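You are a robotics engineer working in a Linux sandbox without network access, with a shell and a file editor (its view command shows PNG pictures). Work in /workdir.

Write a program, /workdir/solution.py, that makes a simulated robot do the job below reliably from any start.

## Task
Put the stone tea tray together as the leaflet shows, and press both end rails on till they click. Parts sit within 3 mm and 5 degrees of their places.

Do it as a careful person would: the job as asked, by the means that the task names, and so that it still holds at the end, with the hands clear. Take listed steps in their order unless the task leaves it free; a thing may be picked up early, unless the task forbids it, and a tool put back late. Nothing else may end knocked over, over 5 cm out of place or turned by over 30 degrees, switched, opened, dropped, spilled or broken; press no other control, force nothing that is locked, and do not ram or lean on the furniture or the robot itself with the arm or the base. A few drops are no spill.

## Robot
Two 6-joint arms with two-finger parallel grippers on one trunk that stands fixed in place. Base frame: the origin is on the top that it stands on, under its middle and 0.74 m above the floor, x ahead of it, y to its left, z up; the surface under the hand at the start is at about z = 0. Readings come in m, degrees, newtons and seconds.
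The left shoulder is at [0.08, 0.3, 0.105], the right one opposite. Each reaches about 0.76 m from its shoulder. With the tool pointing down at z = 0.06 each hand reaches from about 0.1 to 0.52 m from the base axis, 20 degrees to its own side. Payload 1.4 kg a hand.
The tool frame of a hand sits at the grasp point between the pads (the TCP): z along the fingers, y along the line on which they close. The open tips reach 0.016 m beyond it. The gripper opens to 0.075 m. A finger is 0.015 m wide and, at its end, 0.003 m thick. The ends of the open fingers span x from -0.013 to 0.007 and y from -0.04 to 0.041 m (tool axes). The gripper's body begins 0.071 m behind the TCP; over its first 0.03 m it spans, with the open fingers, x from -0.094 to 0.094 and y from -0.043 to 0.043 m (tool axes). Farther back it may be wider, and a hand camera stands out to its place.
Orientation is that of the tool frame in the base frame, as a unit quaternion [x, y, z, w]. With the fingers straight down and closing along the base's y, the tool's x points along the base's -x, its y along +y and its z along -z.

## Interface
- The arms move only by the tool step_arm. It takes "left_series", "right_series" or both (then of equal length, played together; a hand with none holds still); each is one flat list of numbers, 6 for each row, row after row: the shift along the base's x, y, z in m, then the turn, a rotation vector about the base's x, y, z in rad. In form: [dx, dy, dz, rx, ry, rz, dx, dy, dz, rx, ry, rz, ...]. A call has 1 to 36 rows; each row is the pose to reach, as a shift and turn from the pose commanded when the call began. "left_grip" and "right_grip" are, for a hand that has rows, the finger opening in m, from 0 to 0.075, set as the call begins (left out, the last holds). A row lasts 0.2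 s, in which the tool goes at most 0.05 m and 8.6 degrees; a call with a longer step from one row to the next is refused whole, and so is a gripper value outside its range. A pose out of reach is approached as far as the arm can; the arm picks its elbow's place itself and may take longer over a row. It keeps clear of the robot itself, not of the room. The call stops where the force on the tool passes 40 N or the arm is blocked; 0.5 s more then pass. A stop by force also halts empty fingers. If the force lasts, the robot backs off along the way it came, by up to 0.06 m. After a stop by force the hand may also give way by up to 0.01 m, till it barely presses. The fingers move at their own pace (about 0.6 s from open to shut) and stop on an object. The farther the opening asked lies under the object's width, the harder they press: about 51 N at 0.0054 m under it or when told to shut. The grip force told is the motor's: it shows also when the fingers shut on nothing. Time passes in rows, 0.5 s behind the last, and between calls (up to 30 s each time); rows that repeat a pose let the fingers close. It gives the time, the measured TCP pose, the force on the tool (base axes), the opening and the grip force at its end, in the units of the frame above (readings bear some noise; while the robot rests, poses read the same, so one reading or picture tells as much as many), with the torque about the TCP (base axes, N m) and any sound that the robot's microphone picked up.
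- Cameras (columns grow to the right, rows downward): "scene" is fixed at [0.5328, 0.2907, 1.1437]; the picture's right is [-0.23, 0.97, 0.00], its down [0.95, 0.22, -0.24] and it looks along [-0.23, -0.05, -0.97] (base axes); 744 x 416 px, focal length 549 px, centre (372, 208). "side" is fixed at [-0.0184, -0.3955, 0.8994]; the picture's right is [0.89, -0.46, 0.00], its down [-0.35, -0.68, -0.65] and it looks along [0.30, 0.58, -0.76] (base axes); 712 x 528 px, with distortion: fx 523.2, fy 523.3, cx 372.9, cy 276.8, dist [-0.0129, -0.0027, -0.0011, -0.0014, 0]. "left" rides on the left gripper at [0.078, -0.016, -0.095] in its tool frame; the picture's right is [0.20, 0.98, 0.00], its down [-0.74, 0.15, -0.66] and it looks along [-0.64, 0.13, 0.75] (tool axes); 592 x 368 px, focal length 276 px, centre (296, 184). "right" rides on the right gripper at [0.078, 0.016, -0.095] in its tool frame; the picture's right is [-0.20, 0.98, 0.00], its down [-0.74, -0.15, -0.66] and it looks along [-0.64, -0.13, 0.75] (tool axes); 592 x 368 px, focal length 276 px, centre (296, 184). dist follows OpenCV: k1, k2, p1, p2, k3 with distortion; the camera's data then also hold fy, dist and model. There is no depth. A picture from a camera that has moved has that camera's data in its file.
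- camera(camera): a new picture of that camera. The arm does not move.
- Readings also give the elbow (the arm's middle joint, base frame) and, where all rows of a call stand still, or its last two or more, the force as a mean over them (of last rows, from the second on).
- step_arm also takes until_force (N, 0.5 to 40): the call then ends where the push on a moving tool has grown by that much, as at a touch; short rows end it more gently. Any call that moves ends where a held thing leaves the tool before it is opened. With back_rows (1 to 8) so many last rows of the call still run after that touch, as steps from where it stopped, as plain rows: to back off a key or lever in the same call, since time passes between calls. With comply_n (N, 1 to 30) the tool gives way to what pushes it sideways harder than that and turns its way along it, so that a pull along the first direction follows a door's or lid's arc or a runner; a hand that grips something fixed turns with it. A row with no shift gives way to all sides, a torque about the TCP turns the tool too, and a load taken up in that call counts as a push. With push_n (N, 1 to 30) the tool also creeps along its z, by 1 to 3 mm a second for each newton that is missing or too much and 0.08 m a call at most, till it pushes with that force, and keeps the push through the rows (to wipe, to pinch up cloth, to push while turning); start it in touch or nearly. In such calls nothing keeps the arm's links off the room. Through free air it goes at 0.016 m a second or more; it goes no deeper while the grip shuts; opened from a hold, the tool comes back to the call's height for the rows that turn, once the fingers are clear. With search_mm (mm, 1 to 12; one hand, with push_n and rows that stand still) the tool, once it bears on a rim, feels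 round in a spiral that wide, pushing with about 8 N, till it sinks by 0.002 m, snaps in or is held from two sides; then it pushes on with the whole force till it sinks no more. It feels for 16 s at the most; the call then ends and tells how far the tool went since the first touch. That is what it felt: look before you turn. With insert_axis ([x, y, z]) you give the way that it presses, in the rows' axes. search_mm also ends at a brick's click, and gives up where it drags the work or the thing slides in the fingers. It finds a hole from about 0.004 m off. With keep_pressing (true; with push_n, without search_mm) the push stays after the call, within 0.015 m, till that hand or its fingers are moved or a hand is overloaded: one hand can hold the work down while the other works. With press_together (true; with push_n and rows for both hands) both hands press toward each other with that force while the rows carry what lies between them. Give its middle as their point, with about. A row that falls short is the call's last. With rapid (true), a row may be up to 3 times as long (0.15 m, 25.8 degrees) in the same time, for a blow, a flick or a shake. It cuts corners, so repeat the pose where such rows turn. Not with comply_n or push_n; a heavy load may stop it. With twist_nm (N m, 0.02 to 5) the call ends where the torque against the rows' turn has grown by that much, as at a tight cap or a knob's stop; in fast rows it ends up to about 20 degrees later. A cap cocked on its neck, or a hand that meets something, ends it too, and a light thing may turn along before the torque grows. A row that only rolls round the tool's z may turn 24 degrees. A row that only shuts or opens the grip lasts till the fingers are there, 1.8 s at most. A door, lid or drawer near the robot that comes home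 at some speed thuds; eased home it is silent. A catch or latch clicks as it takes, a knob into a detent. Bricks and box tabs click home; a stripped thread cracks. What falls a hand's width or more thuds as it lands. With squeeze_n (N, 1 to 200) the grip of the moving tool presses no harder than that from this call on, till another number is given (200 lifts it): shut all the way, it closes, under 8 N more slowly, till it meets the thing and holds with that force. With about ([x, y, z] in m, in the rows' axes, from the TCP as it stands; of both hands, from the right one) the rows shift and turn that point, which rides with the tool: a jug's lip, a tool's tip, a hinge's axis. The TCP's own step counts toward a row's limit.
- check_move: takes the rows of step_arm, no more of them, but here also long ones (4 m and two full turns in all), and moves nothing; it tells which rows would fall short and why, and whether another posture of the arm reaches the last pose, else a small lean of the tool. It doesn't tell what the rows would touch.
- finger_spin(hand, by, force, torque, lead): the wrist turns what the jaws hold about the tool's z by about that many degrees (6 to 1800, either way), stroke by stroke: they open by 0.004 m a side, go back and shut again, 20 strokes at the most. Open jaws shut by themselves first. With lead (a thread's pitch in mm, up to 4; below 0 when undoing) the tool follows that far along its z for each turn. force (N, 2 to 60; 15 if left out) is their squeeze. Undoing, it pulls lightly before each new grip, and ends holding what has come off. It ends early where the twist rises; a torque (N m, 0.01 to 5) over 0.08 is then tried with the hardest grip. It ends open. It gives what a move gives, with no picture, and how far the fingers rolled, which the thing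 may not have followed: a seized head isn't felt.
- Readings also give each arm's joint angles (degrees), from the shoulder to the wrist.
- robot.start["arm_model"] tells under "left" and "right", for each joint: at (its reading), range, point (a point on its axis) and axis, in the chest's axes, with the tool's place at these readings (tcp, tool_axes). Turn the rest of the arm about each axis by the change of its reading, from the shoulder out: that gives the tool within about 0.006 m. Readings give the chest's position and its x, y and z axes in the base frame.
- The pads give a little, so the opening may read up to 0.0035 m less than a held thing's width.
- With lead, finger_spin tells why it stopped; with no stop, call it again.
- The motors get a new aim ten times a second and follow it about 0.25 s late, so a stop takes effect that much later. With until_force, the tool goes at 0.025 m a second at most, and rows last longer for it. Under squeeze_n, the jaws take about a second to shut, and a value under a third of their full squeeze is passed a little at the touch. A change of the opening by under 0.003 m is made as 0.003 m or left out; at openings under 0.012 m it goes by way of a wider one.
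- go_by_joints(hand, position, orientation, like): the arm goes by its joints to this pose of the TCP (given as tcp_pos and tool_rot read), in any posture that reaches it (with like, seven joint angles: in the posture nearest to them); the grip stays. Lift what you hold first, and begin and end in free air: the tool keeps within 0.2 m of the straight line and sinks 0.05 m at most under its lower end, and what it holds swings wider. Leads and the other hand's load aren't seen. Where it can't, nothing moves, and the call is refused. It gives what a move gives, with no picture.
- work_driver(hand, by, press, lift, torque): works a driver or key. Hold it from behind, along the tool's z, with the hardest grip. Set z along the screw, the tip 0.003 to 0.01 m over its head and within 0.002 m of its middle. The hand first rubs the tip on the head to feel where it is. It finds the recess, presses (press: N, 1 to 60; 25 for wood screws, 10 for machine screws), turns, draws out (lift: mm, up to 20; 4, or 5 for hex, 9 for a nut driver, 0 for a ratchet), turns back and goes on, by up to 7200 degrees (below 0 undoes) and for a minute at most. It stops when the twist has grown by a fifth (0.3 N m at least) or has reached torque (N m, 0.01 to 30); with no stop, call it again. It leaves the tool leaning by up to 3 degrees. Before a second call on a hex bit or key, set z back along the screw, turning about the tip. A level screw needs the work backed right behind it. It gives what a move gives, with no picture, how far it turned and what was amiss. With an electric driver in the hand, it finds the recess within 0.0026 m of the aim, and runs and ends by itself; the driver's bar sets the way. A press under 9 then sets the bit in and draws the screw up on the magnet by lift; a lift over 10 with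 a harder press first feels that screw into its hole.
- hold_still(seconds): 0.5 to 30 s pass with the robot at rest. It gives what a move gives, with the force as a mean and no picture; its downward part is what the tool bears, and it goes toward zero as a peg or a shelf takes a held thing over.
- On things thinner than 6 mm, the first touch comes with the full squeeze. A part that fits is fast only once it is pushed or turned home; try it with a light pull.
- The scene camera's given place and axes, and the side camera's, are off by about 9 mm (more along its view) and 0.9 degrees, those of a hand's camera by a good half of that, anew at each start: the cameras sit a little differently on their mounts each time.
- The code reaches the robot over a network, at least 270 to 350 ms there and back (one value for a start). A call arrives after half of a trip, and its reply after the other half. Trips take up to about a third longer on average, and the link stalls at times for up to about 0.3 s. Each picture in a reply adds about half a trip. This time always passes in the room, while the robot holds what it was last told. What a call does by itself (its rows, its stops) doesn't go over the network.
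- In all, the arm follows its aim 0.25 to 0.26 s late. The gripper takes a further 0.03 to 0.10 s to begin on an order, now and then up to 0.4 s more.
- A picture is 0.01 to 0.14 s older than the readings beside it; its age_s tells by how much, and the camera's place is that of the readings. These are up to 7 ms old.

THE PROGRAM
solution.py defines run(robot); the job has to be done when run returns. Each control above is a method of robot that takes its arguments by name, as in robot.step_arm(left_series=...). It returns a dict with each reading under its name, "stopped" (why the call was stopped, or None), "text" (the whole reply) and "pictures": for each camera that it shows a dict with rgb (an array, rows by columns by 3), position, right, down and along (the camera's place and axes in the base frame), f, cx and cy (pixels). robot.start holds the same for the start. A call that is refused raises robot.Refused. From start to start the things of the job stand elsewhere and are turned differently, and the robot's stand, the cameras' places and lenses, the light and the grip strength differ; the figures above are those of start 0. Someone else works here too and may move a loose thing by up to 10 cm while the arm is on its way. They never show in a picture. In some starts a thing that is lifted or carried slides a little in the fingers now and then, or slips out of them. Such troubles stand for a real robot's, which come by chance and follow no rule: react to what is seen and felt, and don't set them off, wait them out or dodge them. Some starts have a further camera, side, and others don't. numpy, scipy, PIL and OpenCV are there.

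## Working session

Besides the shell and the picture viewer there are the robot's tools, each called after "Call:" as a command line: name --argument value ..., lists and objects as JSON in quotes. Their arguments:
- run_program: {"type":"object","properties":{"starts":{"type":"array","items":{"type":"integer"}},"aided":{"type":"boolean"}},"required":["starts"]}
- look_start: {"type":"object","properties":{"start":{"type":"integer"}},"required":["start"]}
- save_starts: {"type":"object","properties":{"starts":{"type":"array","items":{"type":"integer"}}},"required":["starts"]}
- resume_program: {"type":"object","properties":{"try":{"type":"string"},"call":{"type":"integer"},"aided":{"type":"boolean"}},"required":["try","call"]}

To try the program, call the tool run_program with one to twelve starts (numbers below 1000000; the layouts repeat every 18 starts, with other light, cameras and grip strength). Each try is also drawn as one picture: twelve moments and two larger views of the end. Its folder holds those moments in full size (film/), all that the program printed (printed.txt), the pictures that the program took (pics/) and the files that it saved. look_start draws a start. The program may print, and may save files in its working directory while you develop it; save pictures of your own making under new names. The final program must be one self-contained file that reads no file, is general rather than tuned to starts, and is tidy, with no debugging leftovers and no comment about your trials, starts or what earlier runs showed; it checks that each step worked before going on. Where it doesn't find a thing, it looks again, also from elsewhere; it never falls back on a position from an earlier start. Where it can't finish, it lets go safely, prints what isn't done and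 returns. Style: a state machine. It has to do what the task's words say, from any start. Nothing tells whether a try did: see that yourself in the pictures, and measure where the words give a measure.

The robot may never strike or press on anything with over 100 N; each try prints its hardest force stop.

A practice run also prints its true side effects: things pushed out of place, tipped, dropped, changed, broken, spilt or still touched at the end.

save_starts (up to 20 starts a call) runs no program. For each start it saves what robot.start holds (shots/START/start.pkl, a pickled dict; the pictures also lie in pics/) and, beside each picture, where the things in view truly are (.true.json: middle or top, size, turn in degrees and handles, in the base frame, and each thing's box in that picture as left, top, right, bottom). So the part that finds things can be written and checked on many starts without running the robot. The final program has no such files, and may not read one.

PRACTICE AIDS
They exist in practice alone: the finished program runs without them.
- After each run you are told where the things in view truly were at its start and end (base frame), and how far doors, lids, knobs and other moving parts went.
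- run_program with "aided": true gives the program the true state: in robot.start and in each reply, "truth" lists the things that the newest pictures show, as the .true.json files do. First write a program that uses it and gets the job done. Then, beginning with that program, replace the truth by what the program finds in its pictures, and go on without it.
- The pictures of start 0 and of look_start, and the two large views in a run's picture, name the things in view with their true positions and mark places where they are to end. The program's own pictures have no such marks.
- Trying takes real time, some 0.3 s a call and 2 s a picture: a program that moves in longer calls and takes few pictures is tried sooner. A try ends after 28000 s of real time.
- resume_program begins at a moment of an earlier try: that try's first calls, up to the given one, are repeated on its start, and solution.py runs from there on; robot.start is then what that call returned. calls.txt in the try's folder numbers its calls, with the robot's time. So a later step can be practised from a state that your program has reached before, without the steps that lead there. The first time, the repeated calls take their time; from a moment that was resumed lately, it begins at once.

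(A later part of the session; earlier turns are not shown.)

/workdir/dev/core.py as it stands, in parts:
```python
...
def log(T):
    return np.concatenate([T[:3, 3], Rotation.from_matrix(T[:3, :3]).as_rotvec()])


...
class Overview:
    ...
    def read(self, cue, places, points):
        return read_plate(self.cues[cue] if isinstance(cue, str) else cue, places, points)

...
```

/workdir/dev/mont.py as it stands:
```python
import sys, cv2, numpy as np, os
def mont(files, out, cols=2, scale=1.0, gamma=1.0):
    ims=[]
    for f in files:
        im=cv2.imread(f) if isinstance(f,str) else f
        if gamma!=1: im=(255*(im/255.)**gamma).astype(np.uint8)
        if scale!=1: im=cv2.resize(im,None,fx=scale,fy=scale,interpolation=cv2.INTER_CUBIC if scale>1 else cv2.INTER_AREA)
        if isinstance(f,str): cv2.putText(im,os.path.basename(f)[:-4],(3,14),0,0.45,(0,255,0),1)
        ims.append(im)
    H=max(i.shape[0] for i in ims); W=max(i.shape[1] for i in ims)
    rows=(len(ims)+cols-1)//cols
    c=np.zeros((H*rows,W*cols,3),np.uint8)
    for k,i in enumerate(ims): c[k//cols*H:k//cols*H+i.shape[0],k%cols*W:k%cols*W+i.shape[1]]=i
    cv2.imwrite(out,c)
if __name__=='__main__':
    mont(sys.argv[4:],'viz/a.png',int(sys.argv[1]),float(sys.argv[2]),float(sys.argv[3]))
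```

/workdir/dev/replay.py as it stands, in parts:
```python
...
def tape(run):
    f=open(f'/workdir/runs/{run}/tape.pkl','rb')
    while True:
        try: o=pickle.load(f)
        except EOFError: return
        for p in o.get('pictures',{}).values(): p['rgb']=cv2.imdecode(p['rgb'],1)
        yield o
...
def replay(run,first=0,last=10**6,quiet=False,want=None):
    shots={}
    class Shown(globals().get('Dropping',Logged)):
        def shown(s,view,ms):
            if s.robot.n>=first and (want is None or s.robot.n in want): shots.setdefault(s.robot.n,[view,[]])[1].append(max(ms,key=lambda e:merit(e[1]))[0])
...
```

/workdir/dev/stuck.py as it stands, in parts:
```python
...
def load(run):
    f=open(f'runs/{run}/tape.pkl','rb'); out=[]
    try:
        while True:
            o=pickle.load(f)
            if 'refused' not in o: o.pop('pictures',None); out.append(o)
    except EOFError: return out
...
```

Call:
run_program --starts '[130,128,112,148]' --aided true

```text
start 130: the program ran to its end; ended at 1471 s after 674 calls; force stops 0; side effects: none; picture: runs/042_start130/film.png
truly, at the start (base frame, m): stone tea tray middle [0.408, 0.098, 0.027], turned -8.0 degrees; drip pan middle [0.386, 0.345, 0.01], turned 4.0 degrees; notched bearer middle [0.392, 0.468, 0.01], turned -86.0 degrees; notched bearer middle [0.328, 0.538, 0.01], turned 109.0 degrees; pale slat middle [0.397, -0.147, 0.007], turned -4.0 degrees; dark slat middle [0.366, -0.244, 0.007], turned -5.0 degrees; pale slat middle [0.399, -0.061, 0.007], turned -4.0 degrees; pale slat middle [0.397, -0.448, 0.007], turned 152.0 degrees; pale slat middle [0.392, -0.195, 0.007], turned 1.0 degrees; dark slat middle [0.443, -0.296, 0.007], turned -1.0 degrees;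 pale slat middle [0.451, -0.354, 0.007], turned 2.0 degrees; end rail middle [0.22, 0.189, 0.015], turned 2.0 degrees; end rail middle [0.145, 0.123, 0.012], turned 172.0 degrees; rail block middle [0.22, 0.189, 0.007], turned -88.0 degrees; rail block middle [0.215, -0.055, 0.007], turned -90.0 degrees; tea tray leaflet middle [0.684, 0.065, 0.133], turned -91.0 degrees
truly, at the end (base frame, m): stone tea tray middle [0.396, 0.124, 0.027], turned -7.0 degrees; drip pan middle [0.397, 0.124, 0.018], turned -7.0 degrees; notched bearer middle [0.327, 0.132, 0.04], turned 173.0 degrees; notched bearer middle [0.466, 0.116, 0.04], turned 173.0 degrees; pale slat middle [0.395, 0.099, 0.048], turned 173.0 degrees; dark slat middle [0.366, -0.244, 0.007], turned -5.0 degrees; pale slat middle [0.389, 0.049, 0.048], turned 173.0 degrees; pale slat middle [0.397, -0.448, 0.007], turned 152.0 degrees; pale slat middle [0.337, 0.402, 0.007], turned -180.0 degrees; dark slat middle [0.443, -0.296, 0.007], turned -1.0 degrees; pale slat middle [0.321, 0.158, 0.051], turned 175.0 degrees; end rail middle [0.22, 0.189, 0.015], turned 2.0 degrees; end rail middle [0.145, 0.123, 0.012], turned 172.0 degrees
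Setback: the left arm was stopped: stopped in row 5 (left hand): the held thing left the tool; the commanded pose is now the measured one.
Setback: the bearer had to be moved to make room for the fingers.
Setback: the pale slat had to be moved to make room for the fingers.
Setback: the pale slat lies 25 mm off its seat.
Setback: the pale slat stays 10 mm above its seat.
Setback: the pale slat stays 11 mm above its seat.
Setback: the pale slat stays 10 mm above its seat.
Setback: the pale slat doesn't go in with this grasp.
Setback: the pale slat stays 9 mm above its seat.
Setback: the pale slat stays 10 mm above its seat.
Setback: the pale slat stays 10 mm above its seat.
Setback: the pale slat doesn't go in with this grasp.
Setback: the pale slat stays 9 mm above its seat.
Setback: the pale slat stays 11 mm above its seat.
Setback: the pale slat stays 11 mm above its seat.
Not done: pale slat, pale slat, dark slat, dark slat, end rail, end rail

start 128: the program ran to its end; ended at 1418 s after 543 calls; force stops 0; side effects: none; picture: runs/042_start128/film.png
truly, at the start (base frame, m): stone tea tray middle [0.389, 0.217, 0.027], turned -97.0 degrees; drip pan middle [0.336, 0.488, 0.01], turned 4.0 degrees; notched bearer middle [0.332, 0.621, 0.01], turned -95.0 degrees; notched bearer middle [0.44, 0.713, 0.01], turned -53.0 degrees; pale slat middle [0.315, -0.002, 0.007], turned -3.0 degrees; dark slat middle [0.346, -0.086, 0.007], turned -1.0 degrees; pale slat middle [0.311, 0.041, 0.007], turned -3.0 degrees; pale slat middle [0.265, -0.204, 0.007], turned -2.0 degrees; pale slat middle [0.336, -0.048, 0.007], turned 0.0 degrees; dark slat middle [0.303, -0.287, 0.007], turned 174.0 degrees; pale slat middle [0.4, -0.149, 0.007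], turned -10.0 degrees; end rail middle [0.14, 0.384, 0.015], turned -2.0 degrees; end rail middle [0.15, 0.044, 0.015], turned -5.0 degrees; tea tray leaflet middle [0.643, 0.259, 0.133], turned -92.0 degrees; rail block middle [0.14, 0.384, 0.007], turned -92.0 degrees; yellow tea caddy middle [0.32, -0.62, 0.017], turned -90.0 degrees
truly, at the end (base frame, m): stone tea tray middle [0.389, 0.217, 0.027], turned -97.0 degrees; drip pan middle [0.388, 0.216, 0.018], turned -97.0 degrees; notched bearer middle [0.397, 0.286, 0.04], turned -98.0 degrees; notched bearer middle [0.38, 0.147, 0.04], turned -98.0 degrees; pale slat middle [0.413, 0.215, 0.048], turned -97.0 degrees; dark slat middle [0.438, 0.21, 0.048], turned -97.0 degrees; pale slat middle [0.463, 0.208, 0.048], turned -97.0 degrees; pale slat middle [0.364, 0.221, 0.048], turned 83.0 degrees; pale slat middle [0.389, 0.217, 0.048], turned -97.0 degrees; dark slat middle [0.339, 0.224, 0.048], turned -97.0 degrees; pale slat middle [0.314, 0.228, 0.048], turned 83.0 degrees; end rail middle [0.404, 0.336, 0.055], turned -97.0 degrees; end rail middle [0.373, 0.098, 0.055], turned 83.0 degrees; rail block middle [0.14, 0.384, 0.007], turned -92.0 degrees
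Setback: the bearer had to be moved to make room for the fingers.
Setback: neither hand has room to take the pale slat.
Setback: the dark slat had to be moved to make room for the fingers.
Setback: the end rail had to be moved to make room for the fingers.
The tea tray is put together.

start 112: the program ran to its end; ended at 1926 s after 804 calls; force stops 0; side effects: none; picture: runs/042_start112/film.png
truly, at the start (base frame, m): stone tea tray middle [0.408, 0.098, 0.027], turned -8.0 degrees; drip pan middle [0.386, 0.345, 0.01], turned 4.0 degrees; notched bearer middle [0.392, 0.468, 0.01], turned -86.0 degrees; notched bearer middle [0.328, 0.538, 0.01], turned 109.0 degrees; pale slat middle [0.397, -0.147, 0.007], turned -4.0 degrees; dark slat middle [0.366, -0.244, 0.007], turned -5.0 degrees; pale slat middle [0.399, -0.061, 0.007], turned -4.0 degrees; pale slat middle [0.397, -0.448, 0.007], turned 152.0 degrees; pale slat middle [0.392, -0.195, 0.007], turned 1.0 degrees; dark slat middle [0.443, -0.296, 0.007], turned -1.0 degrees; pale slat middle [0.451, -0.354, 0.007], turned 2.0 degrees; end rail middle [0.22, 0.189, 0.015], turned 2.0 degrees; end rail middle [0.145, 0.123, 0.012], turned 172.0 degrees; rail block middle [0.22, 0.189, 0.007], turned -88.0 degrees; rail block middle [0.215, -0.055, 0.007], turned -90.0 degrees; tea tray leaflet middle [0.684, 0.065, 0.133], turned -91.0 degrees
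truly, at the end (base frame, m): stone tea tray middle [0.396, 0.161, 0.027], turned -4.0 degrees; drip pan middle [0.397, 0.16, 0.018], turned -4.0 degrees; notched bearer middle [0.326, 0.166, 0.04], turned 176.0 degrees; notched bearer middle [0.466, 0.156, 0.04], turned -4.0 degrees; pale slat middle [0.394, 0.136, 0.048], turned -4.0 degrees; dark slat middle [0.391, 0.111, 0.048], turned -4.0 degrees; pale slat middle [0.39, 0.087, 0.048], turned 176.0 degrees; pale slat middle [0.401, 0.236, 0.048], turned 176.0 degrees; pale slat middle [0.395, 0.161, 0.048], turned -4.0 degrees; dark slat middle [0.4, 0.211, 0.048], turned -4.0 degrees; pale slat middle [0.397, 0.186, 0.048], turned -4.0 degrees; end rail middle [0.276, 0.17, 0.055], turned -4.0 degrees; end rail middle [0.516, 0.152, 0.055], turned -4.0 degrees
Setback: the left hand's camera doesn't find the tray.
Setback: the bearer had to be moved to make room for the fingers.
Setback: the pale slat had to be moved to make room for the fingers.
Setback: the dark slat had to be moved to make room for the fingers.
Setback: the end rail had to be moved to make room for the fingers.
The tea tray is put together.

start 148: the program ran to its end; ended at 2195 s after 993 calls; force stops 0; side effects: none; picture: runs/042_start148/film.png
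truly, at the start (base frame, m): stone tea tray middle [0.408, 0.098, 0.027], turned -8.0 degrees; drip pan middle [0.386, 0.345, 0.01], turned 4.0 degrees; notched bearer middle [0.392, 0.468, 0.01], turned -86.0 degrees; notched bearer middle [0.328, 0.538, 0.01], turned 109.0 degrees; pale slat middle [0.397, -0.147, 0.007], turned -4.0 degrees; dark slat middle [0.366, -0.244, 0.007], turned -5.0 degrees; pale slat middle [0.399, -0.061, 0.007], turned -4.0 degrees; pale slat middle [0.397, -0.448, 0.007], turned 152.0 degrees; pale slat middle [0.392, -0.195, 0.007], turned 1.0 degrees; dark slat middle [0.443, -0.296, 0.007], turned -1.0 degrees; pale slat middle [0.451, -0.354, 0.007], turned 2.0 degrees; end rail middle [0.22, 0.189, 0.015], turned 2.0 degrees; end rail middle [0.145, 0.123, 0.012], turned 172.0 degrees; rail block middle [0.22, 0.189, 0.007], turned -88.0 degrees; rail block middle [0.215, -0.055, 0.007], turned -90.0 degrees; tea tray leaflet middle [0.684, 0.065, 0.133], turned -91.0 degrees
truly, at the end (base frame, m): stone tea tray middle [0.392, 0.118, 0.027], turned -9.0 degrees; drip pan middle [0.392, 0.118, 0.018], turned -9.0 degrees; notched bearer middle [0.323, 0.128, 0.04], turned 171.0 degrees; notched bearer middle [0.461, 0.107, 0.04], turned 171.0 degrees; pale slat middle [0.388, 0.093, 0.048], turned 171.0 degrees; dark slat middle [0.385, 0.068, 0.048], turned 171.0 degrees; pale slat middle [0.38, 0.043, 0.048], turned 171.0 degrees; pale slat middle [0.403, 0.192, 0.048], turned -9.0 degrees; pale slat middle [0.391, 0.118, 0.048], turned 171.0 degrees; dark slat middle [0.4, 0.167, 0.048], turned 171.0 degrees; pale slat middle [0.395, 0.142, 0.048], turned 171.0 degrees; end rail middle [0.273, 0.136, 0.055],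 turned -9.0 degrees; end rail middle [0.511, 0.099, 0.055], turned -9.0 degrees
Setback: the left arm was stopped: stopped in row 5 (left hand): the held thing left the tool; the commanded pose is now the measured one.
Setback: the drip pan lies 3 mm off its seat.
Setback: the bearer had to be moved to make room for the fingers.
Setback: the pale slat had to be moved to make room for the fingers.
Setback: the left arm was stopped: stopped in row 6 (left hand): the held thing left the tool; the commanded pose is now the measured one.
Setback: the dark slat had to be moved to make room for the fingers.
Setback: the end rail had to be moved to make room for the fingers.
Setback: the end rail stays 14 mm above its seat.
The tea tray is put together.
```

```bash
cd /workdir; grep -v "stone tray OK\|insist" runs/042_start130/log.txt | cut -c1-200 | awk '$1>=64 && $1<=100' | head -40; echo ......; grep -n "25 mm off" runs/042_start130/log.txt
```

```text
65 184       glide [-0.  0. 30.] miss [-1.7  0.2 -0.9] dq [ 0.  -0.8 -5.7  6.5 -0.  -0. ] err [ 0.01  0.03  0.17  0.21 -0.08  0.02]
65 184 TAKE_STOCK
68 194    survey leaflet drip(392,340,4|119) pale(450,-359,0|118) pale(395,-453,151|118) pale(400,-65,175|118) pale(397,-151,175|118) pale(393,-200,0|117) bear(395,465,3|116) bear(330,534,17|114) dark
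68 194 CHOOSE
68 194 EXAMINE
71 206     drip pan OK q0.92/1.0/108 [-1.3  1.6  1.6 -0.2 -0.2 -0.8] true-est [-4.2  3.1  0.7  0.8]
71 206 PLAN_MOVE
71 206 APPROACH
71 206    plan drip pan left cost 0.5  lean 0 off 0 roll 0 at [390. 342.   0.]
73 211     drip pan OK q0.89/1.0/72 [ 1.   0.1 -0.4 -0.1 -0.  -0. ] true-est [-4.7  2.7  0.9  0.8]
74 214       glide [  1.4  -0.3 -26.7] miss [-0.7  0.   0.6] dq [-0.1  1.8  3.5 -5.3  0.  -0. ] err [ 0.04 -0.37  0.37 -0.19 -0.03  0.01]
75 214     drip pan OK q0.90/1.0/69 [ 0.4  0.  -0.2  0.  -0.   0. ] true-est [-4.8  2.7  0.9  0.7]
75 214 GRASP
77 218       glide [-0. -0. 25.] miss [-0.4  0.4 -6. ] dq [ 0.  -1.4 -3.7  5.2 -0.  -0. ] err [ 0.12  0.62  0.38 -0.62 -0.08  0.01]
77 218 ALIGN
78 220    ! step_arm stopped in row 5 (left hand): the held thing left the tool; the commanded pose is now the measured one stopped in row 5 (left hand): the held thing left the tool; the commanded po
78 220 SETBACK the left arm was stopped: stopped in row 5 (left hand): the held thing left the tool; the commanded pose is now the measured one
78 220 RECOVER
79 221 TAKE_STOCK
83 232    survey leaflet drip(394,340,2|119) pale(396,-452,150|118) pale(451,-358,1|118) pale(400,-64,175|118) pale(398,-150,175|118) pale(391,-198,0|117) bear(395,465,3|115) bear(333,536,18|114) dark
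83 232 CHOOSE
83 232 TRACE_LOST
90 254    recognise 0 0.87 [384. 345.   1.  -0.   6.   3.] 9s true-est [5.  0.1 0.3 1.1]
90 254 CHOOSE
90 254 EXAMINE
92 267     drip pan OK q0.92/0.9/116 [ 0.8  1.3  0.6 -0.  -0.  -0. ] true-est [-5.5  1.7 -0.2  0.8]
92 267 PLAN_MOVE
92 267 DRAW_TRAY
95 277       glide [-1.  -2.6 -3.8] miss [0.5 0.7 1. ] dq [-0.5  0.6  0.  -0.   0.3 -0. ] err [ 0.11 -0.13 -0.07 -0.01  0.1   0.02]
97 280       glide [ -0.5  -0.9 -27.1] miss [-0.3  0.2 -0.4] dq [-0.1  0.8  5.  -5.6 -0.1 -0. ] err [ 0.06  0.1  -0.06  0.11 -0.15 -0.19]
......
418:528 1173 SETBACK the pale slat lies 25 mm off its seat
```

```bash
cd /workdir; sed -n 385,450p runs/042_start130/log.txt | grep -v "stone tray OK" | cut -c1-210; cat > /tmp/tr.py <<'EOF'
import sys
run,key,a,b=sys.argv[1],sys.argv[2],int(sys.argv[3]),int(sys.argv[4]); sys.argv=['x','none']
exec(open('/workdir/dev/stuck.py').read().split('for d in')[0])
T=load(run); last=None
for n in range(a,b+1):
    o=T[n]; tr=o.get('truth') or []; tray=[t for t in tr if t['name']=='stone tea tray']
    if not tray: continue
    tray=tray[0]; y=np.radians(tray['yaw']); R=np.array([[np.cos(y),np.sin(y)],[-np.sin(y),np.cos(y)]])
    rows=[(tuple((R@(np.array(t['centre'][:2])-tray['centre'][:2])*1e3).round().astype(int).tolist()),round(t['centre'][2]*1e3),int((t['yaw']-tray['yaw']+90)%180-90),t['tilt']) for t in tr if key in t['name'] and np.linalg.norm(np.array(t['centre'][:2])-tray['centre'][:2])<0.2]
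    if rows!=last: print(n,o['call'][0],rows)
    last=rows
EOF
python3 /tmp/tr.py 042_start130 "pale slat" 500 580
```

```text
498 1100       glide [ -0.8   1.2 -32.3] miss [-0.4 -0.3  3. ] dq [ 0.3  2.5  5.2 -8.1  0.2  0.2] err [ 0.08 -0.02 -0.66  1.03 -0.07 -0.22]
498 1100    height -0.0 force [-0.8, 0.3, 2.3]
501 1105       glide [-0. -0. 30.] miss [-0.6  0.2  0.5] dq [-0.1 -2.5 -4.7  7.2 -0.   0.1] err [-0.07 -0.15 -0.07  0.06  0.02 -0.1 ]
501 1105 EXAMINE
503 1108     pale slat OK q0.97/0.9/105 [ 0.9 -0.3 -0.2 -0.1 -0.  -0.1] true-est [1.3 0.5 0.1 1.2]
503 1108 PLAN_MOVE
503 1108 APPROACH
503 1108    plan pale slat left cost 0.7  lean 0 off 0 roll 0 at [139. -75.  -0.]
508 1135     pale slat OK q0.03/-/41 q0.66/-/54 [-2.8 -4.7 -0.  -0.   0.   0.3] true-est [74.1  0.   0.1  0.9]
509 1137       glide [ 3.1 -0.5 -0.2] miss [-1.4  0.4  1.6] dq [ 0.4  0.4 -0.6  0.3 -0.1 -0.2] err [ 0.01 -0.33  0.14  0.09 -0.06  0.08]
510 1137     pale slat OK q0.67/-/50 q0.66/-/51 [ 0.4 -0.4 -0.1 -0.  -0.   0.1] true-est [73.7  0.1  0.1  0.9]
511 1140       glide [  1.6   0.2 -23.2] miss [-0.3  0.3  2.1] dq [ 0.2  1.2  3.4 -4.5  0.1 -0. ] err [-0.04 -0.46  0.26 -0.06  0.04  0.14]
512 1140     pale slat OK q0.69/-/46 q0.71/-/46 [-0.3  0.3 -0.2 -0.   0.  -0. ] true-est [74.  -0.   0.2  0.9]
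512 1140 GRASP
514 1144       glide [-0.  0. 25.] miss [-0.4  0.8 -2.5] dq [ 0.  -1.  -4.1  5.1 -0.  -0. ] err [-0.03  0.12  0.36 -0.22  0.    0.03]
514 1144 ALIGN
516 1150     pale slat OK q0.94/-/23 [-0.  -0.2 -0.   0.   0.  -0.1] true-est [  4.   22.8 -32.5   0.6]
517 1152       glide [  0.2  -0.7 -12.5] miss [ 0.6  0.2 -1.7] dq [-0.   0.1  2.7 -2.7 -0.1  0.3] err [ 0.09  0.17  0.13 -0.26 -0.06  0.03]
518 1152     pale slat OK q0.87/-/23 [ 0.  0.  0. -0.  0. -0.] true-est [  4.8  22.4 -18.2   0.2]
518 1152 INSERT
519 1155       stroke (8, 18, -4) h 15.4 
520 1157       stroke (8, 17, 3) h 13.7 
521 1159       stroke (8, 9, 3) h 10.0 
522 1163       stroke (0, 2, 0) h 5.0 
523 1165       glide [ 3.4 -0.1 -9. ] miss [-2.9  0.8  5.5] dq [ 0.1  1.   0.4 -1.4  0.1 -0. ] err [ 0.02 -0.73 -0.05  0.91 -0.19 -0.07]
523 1165    height 1.5 force [1.1, -0.6, 1.5]
526 1170       glide [-0.  0. 30.] miss [ 0.3 -0.8 -0.7] dq [ 0.  -0.1 -6.6  6.7  0.  -0. ] err [-0.08  0.07  0.01 -0.15 -0.03  0.03]
526 1170 INSPECT
528 1173     pale slat OK q0.47/0.3/95 q0.69/0.5/95 q0.98/1.0/96 [ 0.6 24.8  1.1 -0.5 -0.3  0.2] true-est [ 3.7 -2.5 -1.   0.1]
528 1173    off [ -3.8 -24.5   1.1] ends z [0.5 1.7]
528 1173 SETBACK the pale slat lies 25 mm off its seat
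528 1173 PLAN_MOVE
528 1173 APPROACH
528 1173    plan pale slat left cost 0.8  lean 0 off 0 roll 0 at [399. 121.  42.]
530 1177     pale slat OK q0.97/-/30 [ 0.4 -0.2  0.6  0.5 -0.2  0. ] true-est [ 3.4 -2.5 -1.6  0.1]
531 1180       glide [  0.7   0.9 -22.7] miss [-0.9 -0.9  0.8] dq [ 0.3  0.3  4.7 -4.8 -0.5 -0.2] err [-0.03 -0.16  0.09  0.04  0.04 -0.03]
532 1180     pale slat OK q0.90/-/35 [-0.5  0.6 -1.3 -0.1  0.5 -0. ] true-est [ 4.  -2.6 -0.3  0.1]
532 1180 GRASP
534 1185       glide [-0.   0.  37.7] miss [ 0.2 -1.1  0.8] dq [ 0.1 -3.3 -3.6  3.9 -0.1 -0.1] err [-0.12 -0.11 -0.09 -0.07 -0.01 -0.04]
534 1185 ALIGN
536 1187     pale slat OK q0.87/-/24 [-0.3  0.1 -0.9 -0.1  0.3 -0. ] true-est [ 4.2 -2.2  1.   0.2]
537 1190       glide [  0.4   0.1 -13. ] miss [ 0.1 -0.7  1.6] dq [ 0.1  0.4  2.4 -2.5 -0.2 -0.1] err [-0.04 -0.03 -0.29  0.19 -0.1  -0.08]
538 1190     pale slat OK q0.80/-/24 [ 0. -0.  0.  0.  0.  0.] true-est [ 4.6 -2.6  5.6  0.4] TILT 2
538 1190 INSERT
539 1192       stroke (8, 18, -4) h 15.4 
540 1194       stroke (8, 17, 3) h 14.5 
541 1196       stroke (8, 9, 3) h 10.9 
542 1201       stroke (0, 2, 0) h 9.8 STUCK
542 1201    height 9.8 force [1.4, -0.7, 3.8]
544 1204       glide [-0.   0.  23.2] miss [-0.7  0.8 -0.9] dq [ 0.   0.  -5.3  5.3  0.  -0. ] err [0.06 0.11 0.09 0.16 0.03 0.01]
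544 1204 SETBACK the pale slat stays 10 mm above its seat
544 1204 ALIGN
546 1206     pale slat OK q0.32/-/23 q0.45/-/23 q0.78/-/25 [ 0.7 -0.   2.4 -0.  -4.6 -0.1] true-est [ 4.8 -3.2 15.5  0.5] TILT 8
547 1210       glide [ -0.8   0.  -16.5] miss [-0.5  1.   0.7] dq [ -0.5  -4.9  10.9 -10.3   1.1   0.7] err [-0.18 -0.26  0.24 -0.04  0.35 -0.26]
548 1210     pale slat OK q0.76/-/25 [0. 0. 0. 0. 0. 0.] true-est [ 4.  -3.   6.5  0.6] TILT 4
548 1210 INSERT
549 1213       stroke (8, 18, -4) h 14.3 
550 1214       stroke (8, 17, 3) h 14.8 
551 1216       stroke (8, 9, 3) h 11.8 
500 step_arm [((1, -25), 48, 0, 0), ((1, -75), 48, 0, 0), ((0, 0), 48, 0, 0)]
515 step_arm [((1, -25), 48, 0, 0), ((1, -75), 48, 0, 0), ((0, 0), 48, 0, 0), ((-72, 25), 81, 0, 0)]
517 step_arm [((1, -25), 48, 0, 0), ((1, -75), 48, 0, 0), ((0, 0), 48, 0, 0), ((-71, 23), 67, 0, 0)]
519 step_arm [((1, -25), 48, 0, 0), ((1, -75), 48, 0, 0), ((0, 0), 48, 0, 0), ((-70, 25), 63, 0, 2)]
520 step_arm [((1, -25), 48, 0, 0), ((1, -75), 48, 0, 0), ((0, 0), 48, 0, 0), ((-76, 25), 62, 0, 1)]
521 step_arm [((1, -25), 48, 0, 0), ((1, -75), 48, 0, 0), ((0, 0), 48, 0, 0), ((-75, 24), 60, 0, 1)]
522 step_arm [((1, -25), 48, 0, 0), ((1, -75), 48, 0, 0), ((0, 0), 48, 0, 0), ((-76, 25), 59, 0, 3)]
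523 step_arm [((1, -25), 48, 0, 0), ((1, -74), 48, 0, 0), ((0, 0), 48, 0, 0), ((-76, 25), 57, 0, 5)]
525 step_arm [((1, -25), 48, 0, 0), ((1, -74), 48, 0, 0), ((0, 0), 48, 0, 0), ((-75, 24), 51, 0, 13)]
533 step_arm [((1, -25), 48, 0, 0), ((1, -75), 48, 0, 0), ((0, -1), 48, 0, 0), ((-75, 24), 51, 0, 13)]
534 step_arm [((1, -25), 48, 0, 0), ((1, -75), 48, 0, 0), ((1, -1), 86, 0, 3), ((-75, 24), 51, 0, 13)]
535 step_arm [((1, -25), 48, 0, 0), ((1, -75), 48, 0, 0), ((0, 24), 81, 0, 0), ((-75, 24), 51, 0, 13)]
537 step_arm [((1, -25), 48, 0, 0), ((1, -75), 48, 0, 0), ((0, 24), 70, 0, 2), ((-75, 24), 51, 0, 13)]
539 step_arm [((1, -25), 48, 0, 0), ((1, -75), 48, 0, 0), ((0, 24), 64, 0, 5), ((-75, 24), 51, 0, 13)]
540 step_arm [((1, -25), 48, 0, 0), ((1, -75), 48, 0, 0), ((-3, 25), 63, 0, 5), ((-75, 24), 53, 0, 10)]
541 step_arm [((1, -25), 48, 0, 0), ((1, -75), 48, 0, 0), ((-4, 25), 60, 0, 7), ((-76, 25), 51, 0, 13)]
542 step_arm [((1, -25), 48, 0, 0), ((1, -75), 48, 0, 0), ((-3, 25), 58, 0, 8), ((-76, 25), 51, 0, 13)]
543 step_arm [((1, -25), 48, 0, 0), ((1, -75), 48, 0, 0), ((-4, 25), 59, 0, 8), ((-76, 25), 51, 0, 13)]
544 step_arm [((1, -25), 48, 0, 0), ((1, -75), 48, 0, 0), ((-5, 26), 81, 0, 8), ((-76, 25), 51, 0, 13)]
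545 step_arm [((1, -25), 48, 0, 0), ((1, -75), 48, 0, 0), ((0, 25), 83, 0, 8), ((-76, 25), 51, 0, 13)]
547 step_arm [((1, -25), 48, 0, 0), ((1, -75), 48, 0, 0), ((0, 26), 67, 0, 4), ((-76, 25), 51, 0, 13)]
549 step_arm [((1, -25), 48, 0, 0), ((1, -75), 48, 0, 0), ((0, 25), 61, 0, 6), ((-76, 25), 51, 0, 13)]
550 step_arm [((1, -25), 48, 0, 0), ((1, -75), 48, 0, 0), ((-2, 25), 62, 0, 6), ((-76, 25), 56, 0, 6)]
551 step_arm [((1, -25), 48, 0, 0), ((1, -75), 48, 0, 0), ((-3, 25), 58, 0, 8), ((-77, 25), 51, 0, 13)]
552 step_arm [((2, -25), 48, 0, 0), ((2, -75), 48, 0, 0), ((0, 24), 58, 0, 8), ((-76, 25), 51, 0, 13)]
554 step_arm [((1, -25), 48, 0, 0), ((1, -75), 48, 0, 0), ((-1, 25), 79, 0, 8), ((-76, 25), 51, 0, 13)]
555 step_arm [((1, -25), 48, 0, 0), ((1, -75), 48, 0, 0), ((-1, 24), 80, 0, 9), ((-76, 25), 51, 0, 13)]
557 step_arm [((1, -25), 48, 0, 0), ((1, -75), 48, 0, 0), ((-1, 25), 68, 0, 3), ((-76, 25), 51, 0, 13)]
559 step_arm [((1, -25), 48, 0, 0), ((1, -75), 48, 0, 0), ((-1, 25), 62, 0, 6), ((-76, 25), 51, 0, 13)]
560 step_arm [((1, -25), 48, 0, 0), ((1, -75), 48, 0, 0), ((-2, 25), 62, 0, 6), ((-76, 25), 53, 0, 10)]
561 step_arm [((1, -25), 48, 0, 0), ((1, -75), 48, 0, 0), ((-2, 25), 59, 0, 8), ((-77, 25), 51, 0, 13)]
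562 step_arm [((2, -25), 48, 0, 0), ((2, -75), 48, 0, 0), ((1, 24), 58, 0, 8), ((-76, 25), 51, 0, 13)]
563 step_arm [((1, -25), 48, 0, 0), ((2, -75), 48, 0, 0), ((1, 24), 58, 0, 8), ((-76, 25), 51, 0, 13)]
564 step_arm [((1, -25), 48, 0, 0), ((2, -75), 48, 0, 0), ((0, 25), 79, 0, 8), ((-76, 25), 51, 0, 13)]
565 step_arm [((1, -25), 48, 0, 0), ((2, -75), 48, 0, 0), ((-76, 25), 51, 0, 13)]
579 step_arm [((1, -25), 48, 0, 0), ((2, -75), 48, 0, 0), ((0, 26), 81, 0, 0), ((-76, 25), 51, 0, 13)]
```

```bash
cd /workdir; sed -n '/^Match = /,$p' src/c_vision.py; cat > /tmp/moves.py <<'EOF'
import pickle, sys, numpy as np, glob, re
def load(run):
    f=open(f'{run}/tape.pkl','rb'); out=[]
    try:
        while True:
            o=pickle.load(f)
            if 'refused' not in o: o.pop('pictures',None); out.append(o)
    except EOFError: return out
for d in sorted(glob.glob('runs/03[368]_start*')+glob.glob('runs/042*')):
    L=open(d+'/log.txt').read().split('\n')
    hits=[l for l in L if 'not under the hand' in l or 'is found where one' in l]
    print(d[5:],[(l.split()[0],' '.join(l.split()[4:6])) for l in hits])
EOF
python3 /tmp/moves.py | grep -v "\[\]"
```

```text
Match = namedtuple("Match", "rows residual quality ends count pose")
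EDGE_LEVEL = 8.0


def merit(match):
    if match is None:
        return 0.0
    return match.quality if match.ends is None else 0.75 * match.quality + 0.25 * match.ends


def picture_pose(picture):
    axes = np.column_stack([picture[name] for name in ("right", "down", "along")])
    return pose(picture["position"], Rotation.from_matrix(axes).as_matrix())


class View:
    """One picture, the frame of the camera that took it, and masks of what the robot hides in it
    and of the edges that are already explained; `grey` is the colour that the camera gives stone."""

    def __init__(self, picture, camera):
        self.camera, self.focal, self.grey = camera, picture["f"], np.array([65, 60, 51])
        self.centre = np.array([picture["cx"], picture["cy"]]) - 0.5
        self.image = cv2.GaussianBlur(picture["rgb"].astype(np.float32), (0, 0), 0.6)
        self.hidden, self.explained = np.zeros((2, *self.image.shape[:2]), np.uint8)

    def project(self, points):
        return self.focal * points[..., :2] / np.maximum(points[..., 2:], 1e-3) + self.centre

    @staticmethod
    def unmarked(mask, pixels):
        index = np.clip(pixels, 0, np.array(mask.shape[::-1]) - 1).round().astype(int)
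        return mask[index[..., 1], index[..., 0]] == 0

    def shows(self, pixels, border=3):
        inside = ((pixels > border) & (pixels < np.array(self.hidden.shape[::-1]) - 1 - border)).all(-1)
        return inside & self.unmarked(self.hidden, pixels)

    def paint(self, mask, points, margin, value=1):
        """Fills the convex outline of points that are given in the camera's frame."""
        points = points[points[:, 2] > 0.01]
        if len(points):
            hull = cv2.convexHull(self.project(points).clip(-5000, 5000).round().astype(np.int32))
            cv2.fillConvexPoly(mask, hull, value)
            cv2.polylines(mask, [hull], True, value, 2 * margin + 1)

    def hide(self, points, margin):
        self.paint(self.hidden, points, margin)

    def explain(self, T, shape, blockers):
        """Marks the edges of a known thing, so that they aren't taken for those of another."""
        T = inverse(self.camera.world) @ T
        chosen = Matcher(self, shape, T, 0, blockers).visible(T)
        ends = [self.project(apply(T, shape.points + s * 4.5 * MM * shape.directions)[chosen]) for s in SIGNS]
        cv2.polylines(self.explained, list(np.stack(ends, 1).round().astype(np.int32)), False, 1, 2)

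    def sample(self, pixels):
        return cv2.remap(self.image, pixels.astype(np.float32), None, cv2.INTER_LINEAR,
                         borderMode=cv2.BORDER_REPLICATE)

    def colours_at(self, points):
        """The colours at those points of the base frame that are in sight."""
        pixels = self.project(apply(inverse(self.camera.world), points))
        return self.sample(pixels[None])[0][self.shows(pixels)]

    def likeness(self, wood):
        """How much each pixel looks like pale or dark wood, from -1 to 1; the table is redder than both."""
        red, green, blue = (cv2.GaussianBlur(self.image, (0, 0), 1) * self.grey[1] / self.grey).transpose(2, 0, 1)
        tint, hue = (red - blue) / (red + blue + 6), (green - blue) / np.maximum(red - blue, 1)
        low, high = {"dark": (0.26, 0.48), "pale": (0.5, 0.85)}[wood]
        likeness = (np.min([tint - 0.13, hue - low, high - hue], axis=0) / 0.05).clip(-1, 1)
        return cv2.morphologyEx(likeness.astype(np.float32), cv2.MORPH_OPEN, np.ones((3, 3)))


def blocked(eye, points, boxes, grow):
    """Which lines of sight from the eye to the points pass through one of the boxes."""
    rays = (points - eye)[:, None]
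    rays = np.where(np.abs(rays) < 1e-9, 1e-9, rays)
    a, b = (boxes[:, 0] - grow - eye) / rays, (boxes[:, 1] + grow - eye) / rays
    enter, leave = np.minimum(a, b).max(-1), np.maximum(a, b).min(-1)
    return ((enter < leave) & (enter < 1) & (leave > 0)).any(1)


class Matcher:
    """Finds the pose of a shape in the camera's frame, near a predicted pose of known covariance.
    The blockers are things that may hide it, each as its pose in the base frame and its kind."""

    def __init__(self, view, shape, predicted, cov, blockers=(), on_table=True):
        self.view, self.shape, self.predicted, self.on_table = view, shape, predicted, on_table
        self.cov = cov + np.diag(spread(0.05, 0.05, 0.05, 0.01, 0.01, 0.01) ** 2)
        self.stiffness = np.linalg.inv(self.cov)
        self.clear = np.ones(len(shape.points), bool)
        for T, kind in blockers:
            camera = inverse(T) @ view.camera.world
            self.clear &= ~blocked(camera[:3, 3], apply(camera @ predicted, shape.points), kind.shape.boxes, 0.8 * MM)

    def visible(self, T):
        points = apply(T, self.shape.points)
        shown = self.clear & (points[:, 2] > 0.03) & self.view.shows(self.view.project(points))
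        shown[shown] = ~blocked(inverse(T)[:3, 3], self.shape.points[shown], self.shape.boxes, -0.15 * MM)
        return np.flatnonzero(shown)

    def geometry(self, T, chosen):
        """Pixels of the samples, their edges' normals, and how a change of pose moves them across."""
        own = self.shape.points[chosen]
        points = apply(T, own)
        pixels = self.view.project(points)
        tangents = self.view.project(apply(T, own + 1e-4 * self.shape.directions[chosen])) - pixels
        normals = tangents[:, ::-1] * (-1, 1) / (np.linalg.norm(tangents, axis=1, keepdims=True) + 1e-12)
        depth = points[:, 2:]
        pull = np.hstack([normals, -(normals * points[:, :2]).sum(1, keepdims=True) / depth])
        pull = self.view.focal / depth * pull @ T[:3, :3]
        return pixels, normals, np.hstack([pull, np.cross(own, pull)])

    def strengths(self, T, chosen, pixels, normals, J, reach):
        """Edge strength across each sample, in steps of half a pixel."""
        shape = self.shape
        offsets = np.arange(-reach - 1, reach + 1.01, 0.5)
        grid = pixels[:, None] + offsets[:, None] * normals[:, None]
        tangents = (normals[:, ::-1] * (1, -1))[:, None]
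        colours = sum(self.view.sample(grid + k * tangents) for k in (-1.5, 0, 1.5)) / 3
        change = colours[:, 3:-1] - colours[:, 1:-3]
        strength = np.linalg.norm(change, axis=-1) / (colours[:, 2:-2].mean(-1) / 150 + 0.04) ** 0.6
        inward, contrast = shape.inward[chosen], shape.contrast[chosen]
        crease = shape.on_top[chosen] & (((inverse(T)[:3, 3] - shape.points[chosen]) * inward).sum(1) < 0)
        expected = np.where(crease, 1, contrast if self.on_table else np.maximum(contrast, 0))
        expected = expected * np.sign((J[:, :3] * inward).sum(1))
        signed = np.where(crease[:, None], change.sum(-1), change @ shape.colour) * expected[:, None]
        strength *= np.where(signed < 0, 0.15, 1) * self.view.unmarked(self.view.explained, grid[:, 2:-2])
        return offsets[2:-2], strength, self.view.shows(grid[:, 2:-2], 1)

    def search(self, T, scale, random):
        """Coarse-to-fine random search among the poses that the covariance allows."""
        chosen = self.visible(T)
        if len(chosen) < 8:
            return T
        chosen = chosen[::1 + len(chosen) // 250]
        pixels, normals, J = self.geometry(T, chosen)
        root = np.linalg.cholesky(self.cov) * scale
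        reach = int(np.clip(3 * np.percentile(np.linalg.norm(J @ root, axis=1), 95), 4, 60))
        offsets, strength, shown = self.strengths(T, chosen, pixels, normals, J, reach)
        score = shown * strength ** 2 / (strength ** 2 + 4 * EDGE_LEVEL ** 2)
        score = np.pad(score - 0.7 * gaussian_filter1d(score, 16, axis=1), ((0, 0), (1, 1)))
        score *= (6 / np.bincount(self.shape.edge[chosen])[self.shape.edge[chosen]].clip(3, 20))[:, None] ** 0.5
        so_far = log(inverse(self.predicted) @ T)
        steps = np.vstack([np.zeros(6), random.normal(size=(2500, 6)) @ root.T * 1.2])
        blur = reach / 10
        for _ in range(6):
            blurred = gaussian_filter1d(score, max(1, 2 * blur), axis=1) * max(1, blur) ** 0.7
            index = ((steps @ J.T + reach) * 2 + 1.5).astype(int).clip(0, len(offsets) + 1)
            total = blurred[np.arange(len(J)), index].sum(1)
            total -= 0.4 * (((steps + so_far) @ self.stiffness) * (steps + so_far)).sum(1)
            best = steps[np.argsort(-total)[:25]]
            near = np.linalg.cholesky(np.linalg.inv(2 * self.stiffness + 5 * J.T @ J / len(J) / max(blur, 0.5) ** 2))
            steps = np.vstack([best, np.repeat(best, 32, 0) + random.normal(size=(800, 6)) @ near.T])
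            blur *= 0.6
        return T @ exp(best[0])

    def refine(self, T):
        """Pulls each sample to its nearest edge; gives what the picture alone says of the pose."""
        for tolerance in (2.5, 1.7, 1.2, 1.0, 0.8):
            chosen = self.visible(T)
            if len(chosen) < 8:
                return None
            pixels, normals, J = self.geometry(T, chosen)
            offsets, strength, shown = self.strengths(T, chosen, pixels, normals, J, 6)
            before, middle, after = strength[:, :-2], strength[:, 1:-1], strength[:, 2:]
            sure = (middle > before) & (middle >= after) & shown[:, :-2] & shown[:, 2:]
            sure = sure * middle ** 2 / (middle ** 2 + EDGE_LEVEL ** 2)
            peak = np.arange(len(J)), (sure / (1 + (offsets[1:-1] / tolerance / 1.5) ** 2)).argmax(1)
            bulge = np.minimum((before - 2 * middle + after)[peak], -1e-6)
            found = offsets[1:-1][peak[1]] + 0.25 * np.clip((before - after)[peak] / bulge, -1, 1)
            edge = self.shape.edge[chosen]
            vague = self.shape.vague * self.view.focal / apply(T, self.shape.points[chosen])[:, 2]
            so_far, step = log(inverse(self.predicted) @ T), np.zeros(6)
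            for _ in range(3):
                miss = found - J @ step
                support = sure[peak] / (1 + miss ** 2 / (tolerance ** 2 + 2 * vague ** 2)) ** 2
                weight = support / (0.3 + (0.035 + vague ** 2) * np.bincount(edge, support)[edge])
                information, pull = (J.T * weight) @ J, (J.T * weight) @ found
                step = np.linalg.solve(information + self.stiffness, pull - self.stiffness @ so_far)
            T = T @ exp(step)
        values, vectors = np.linalg.eigh(information)
        values = np.sqrt(values.clip(1e-3))
        rows = values[:, None] * vectors.T
        agrees = sure[peak] * (np.abs(miss) < np.hypot(1.25, 2 * vague))
        across = np.abs(self.shape.directions[chosen, 1]) > 0.9
        ends = agrees[across].mean() if across.sum() > 2 else None
        return Match(rows, vectors.T @ pull / values + rows @ so_far, agrees.mean(), ends, len(chosen), T)

    def run(self):
        T, random = self.predicted, np.random.default_rng(0)
        chosen = self.visible(T)
        if len(chosen) < 8:
            return None
        J = self.geometry(T, chosen)[2]
        doubt = np.sqrt(((J @ self.cov) * J).sum(1).max())
        for scale in (1, 0.6, 0.3)[:np.searchsorted((1.2, 3, 10), doubt)]:
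            T = self.search(T, scale, random)
        return self.refine(T)
033_start100 [('72', 'bearer is')]
033_start102 [('401', 'dark slat')]
033_start104 [('247', 'pale slat')]
033_start108 [('118', 'pale slat')]
033_start111 [('102', 'bearer is')]
036_start119 [('119', 'bearer is')]
036_start122 [('244', 'pale slat')]
038_start126 [('104', 'bearer is')]
038_start127 [('75', 'bearer is')]
038_start128 [('129', 'pale slat')]
038_start130 [('72', 'drip pan')]
038_start131 [('99', 'bearer is')]
038_start134 [('174', 'pale slat')]
038_start135 [('82', 'bearer is')]
```

```bash
cd /workdir; grep -n "PALM =\|FINGER_SOLIDS =" -A4 src/b_shapes.py | head -20; grep -n "pale slat OK" runs/042_start130/log.txt | sed -n 1,200p | awk '{print $1,$6,$7}' | tr '\n' ';' | cut -c1-1500; python3 dev/replay.py 042_start130 455,457,508,512
```

```text
107:FINGER_SOLIDS = (np.vstack([FINGER_OUTER[:2], FINGER_INNER[:2], (6, 0, 16), (6, 3, 16), (-7, 0, 16), (6, 0, -12)]),
108-                 np.vstack([FINGER_OUTER[1:], FINGER_INNER[1:], (6, 0, -12), (7, 0, -62), (7, 26, -62),
109-                            (-70, 1.5, -60)]))
110:PALM = np.array(list(itertools.product((-60, 7.5), (-66, 66), (-60, -85))))
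111-
112-
113-def finger_shape(gap):
114-    edges = []
218:210 q0.96/1.0/105 [;220:212 q0.84/0.8/16 [;235:230 q0.97/1.0/105 [-1.;239:354 q0.82/-/45 [;241:356 q0.75/-/49 q0.75/-/49;245:360 q0.78/-/22 [-0.2;250:366 q0.89/0.8/105 [-0.9;254:378 q0.88/-/44 [;256:380 q0.86/-/46 [-0.;260:384 q0.95/-/24 [;263:386 q0.88/-/24 [-0.;275:396 q0.95/1.0/96 [;282:402 q0.86/0.9/105 [;286:404 q0.76/-/51 q0.78/-/51;288:406 q0.79/-/49 q0.79/-/49;292:410 q0.82/-/22 [-0.;297:416 q0.96/0.9/105 [;301:421 q0.96/-/39 [;303:423 q0.87/-/41 [;305:425 q0.84/-/45 [;309:429 q0.90/-/21 [;312:431 q0.74/-/22 q0.74/-/22;324:441 q0.96/1.0/96 [;328:446 q0.97/0.9/105 [-0.9;332:448 q0.84/-/57 [;334:450 q0.74/-/47 q0.74/-/47;336:452 q0.80/-/49 q0.80/-/49;340:456 q0.91/-/22 [-0.;345:462 q0.96/0.9/105 [;349:467 q0.81/-/43 [-0.;351:469 q0.82/-/48 [;355:473 q0.95/-/23 [;358:475 q0.87/-/23 [;370:485 q0.95/1.0/95 [;374:489 q0.92/0.9/105 [-1.7;378:491 q0.73/-/48 q0.73/-/48;380:493 q0.78/-/47 q0.84/-/47;384:497 q0.85/-/22 [-0.;389:503 q0.97/0.9/105 [;393:508 q0.03/-/41 q0.66/-/54;395:510 q0.67/-/50 q0.66/-/51;397:512 q0.69/-/46 q0.71/-/46;401:516 q0.94/-/23 [-0.;404:518 q0.87/-/23 [;416:528 q0.47/0.3/95 q0.69/0.5/95;422:530 q0.97/-/30 [;424:532 q0.90/-/35 [-0.5;428:536 q0.87/-/24 [-0.3;431:538 q0.80/-/24 [;442:546 q0.32/-/23 q0.45/-/23;445:548 q0.76/-/25 [0.;456:556 q0.33/-/24 q0.48/-/24;459:558 q0.74/-/26 q0.74/-/26;473:566 q0.23/-/26 q0.32/-/23;478:572 q0.93/1.0/105 [;482:574 q0.71/-/44 q0.71/-/44;484:576 q0.89/-/42 [;488:580 q0.91/-/23 [;491:582 q0.72/-/23 q0.72/-/23;494:584
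Setback: the left arm was stopped: stopped in row 5 (left hand): the held thing left the tool; the commanded pose is now the measured one.
DIVERGED 153 camera step_arm
```

```bash
cd /workdir; ls runs/042_start130/pics | grep -E "^(467|469|508|512|0467|0469|0508|0512)"; python3 - <<'EOF'
import cv2,glob,numpy as np
ims=[]
for n in (467,469,508,512):
    f=[p for p in glob.glob('/workdir/runs/042_start130/pics/*.png') if int(p.split('/')[-1].split('_')[0])==n]
    if f: ims.append(cv2.imread(f[0]))
print(len(ims))
if len(ims)==4: cv2.imwrite('/workdir/viz/a.png',(255*(np.vstack([np.hstack(ims[:2]),np.hstack(ims[2:])])/255.)**.7).astype('u1'))
EOF
```

```text
512_left.json
512_left.png
1
```

View /workdir/viz/a.png

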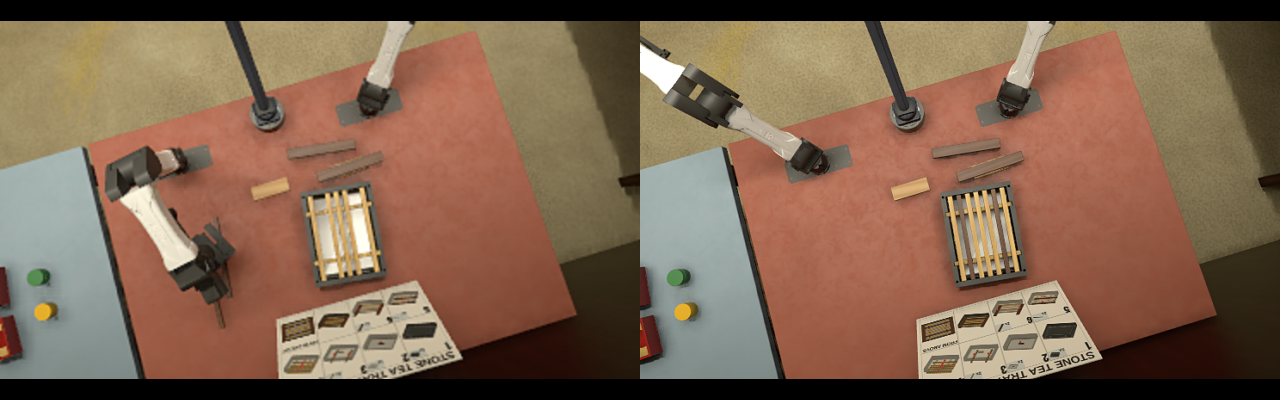

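```bash
cd /workdir; sed -i "s/globals().get('Dropping',Logged)/globals().get('Dropping',globals().get('Nud',Logged))/" dev/replay.py; python3 dev/replay.py 042_start130 467,469,508,512 | tail -3
```

```text
Setback: the left arm was stopped: stopped in row 5 (left hand): the held thing left the tool; the commanded pose is now the measured one.
Setback: the bearer had to be moved to make room for the fingers.
Setback: the pale slat had to be moved to make room for the fingers.
```

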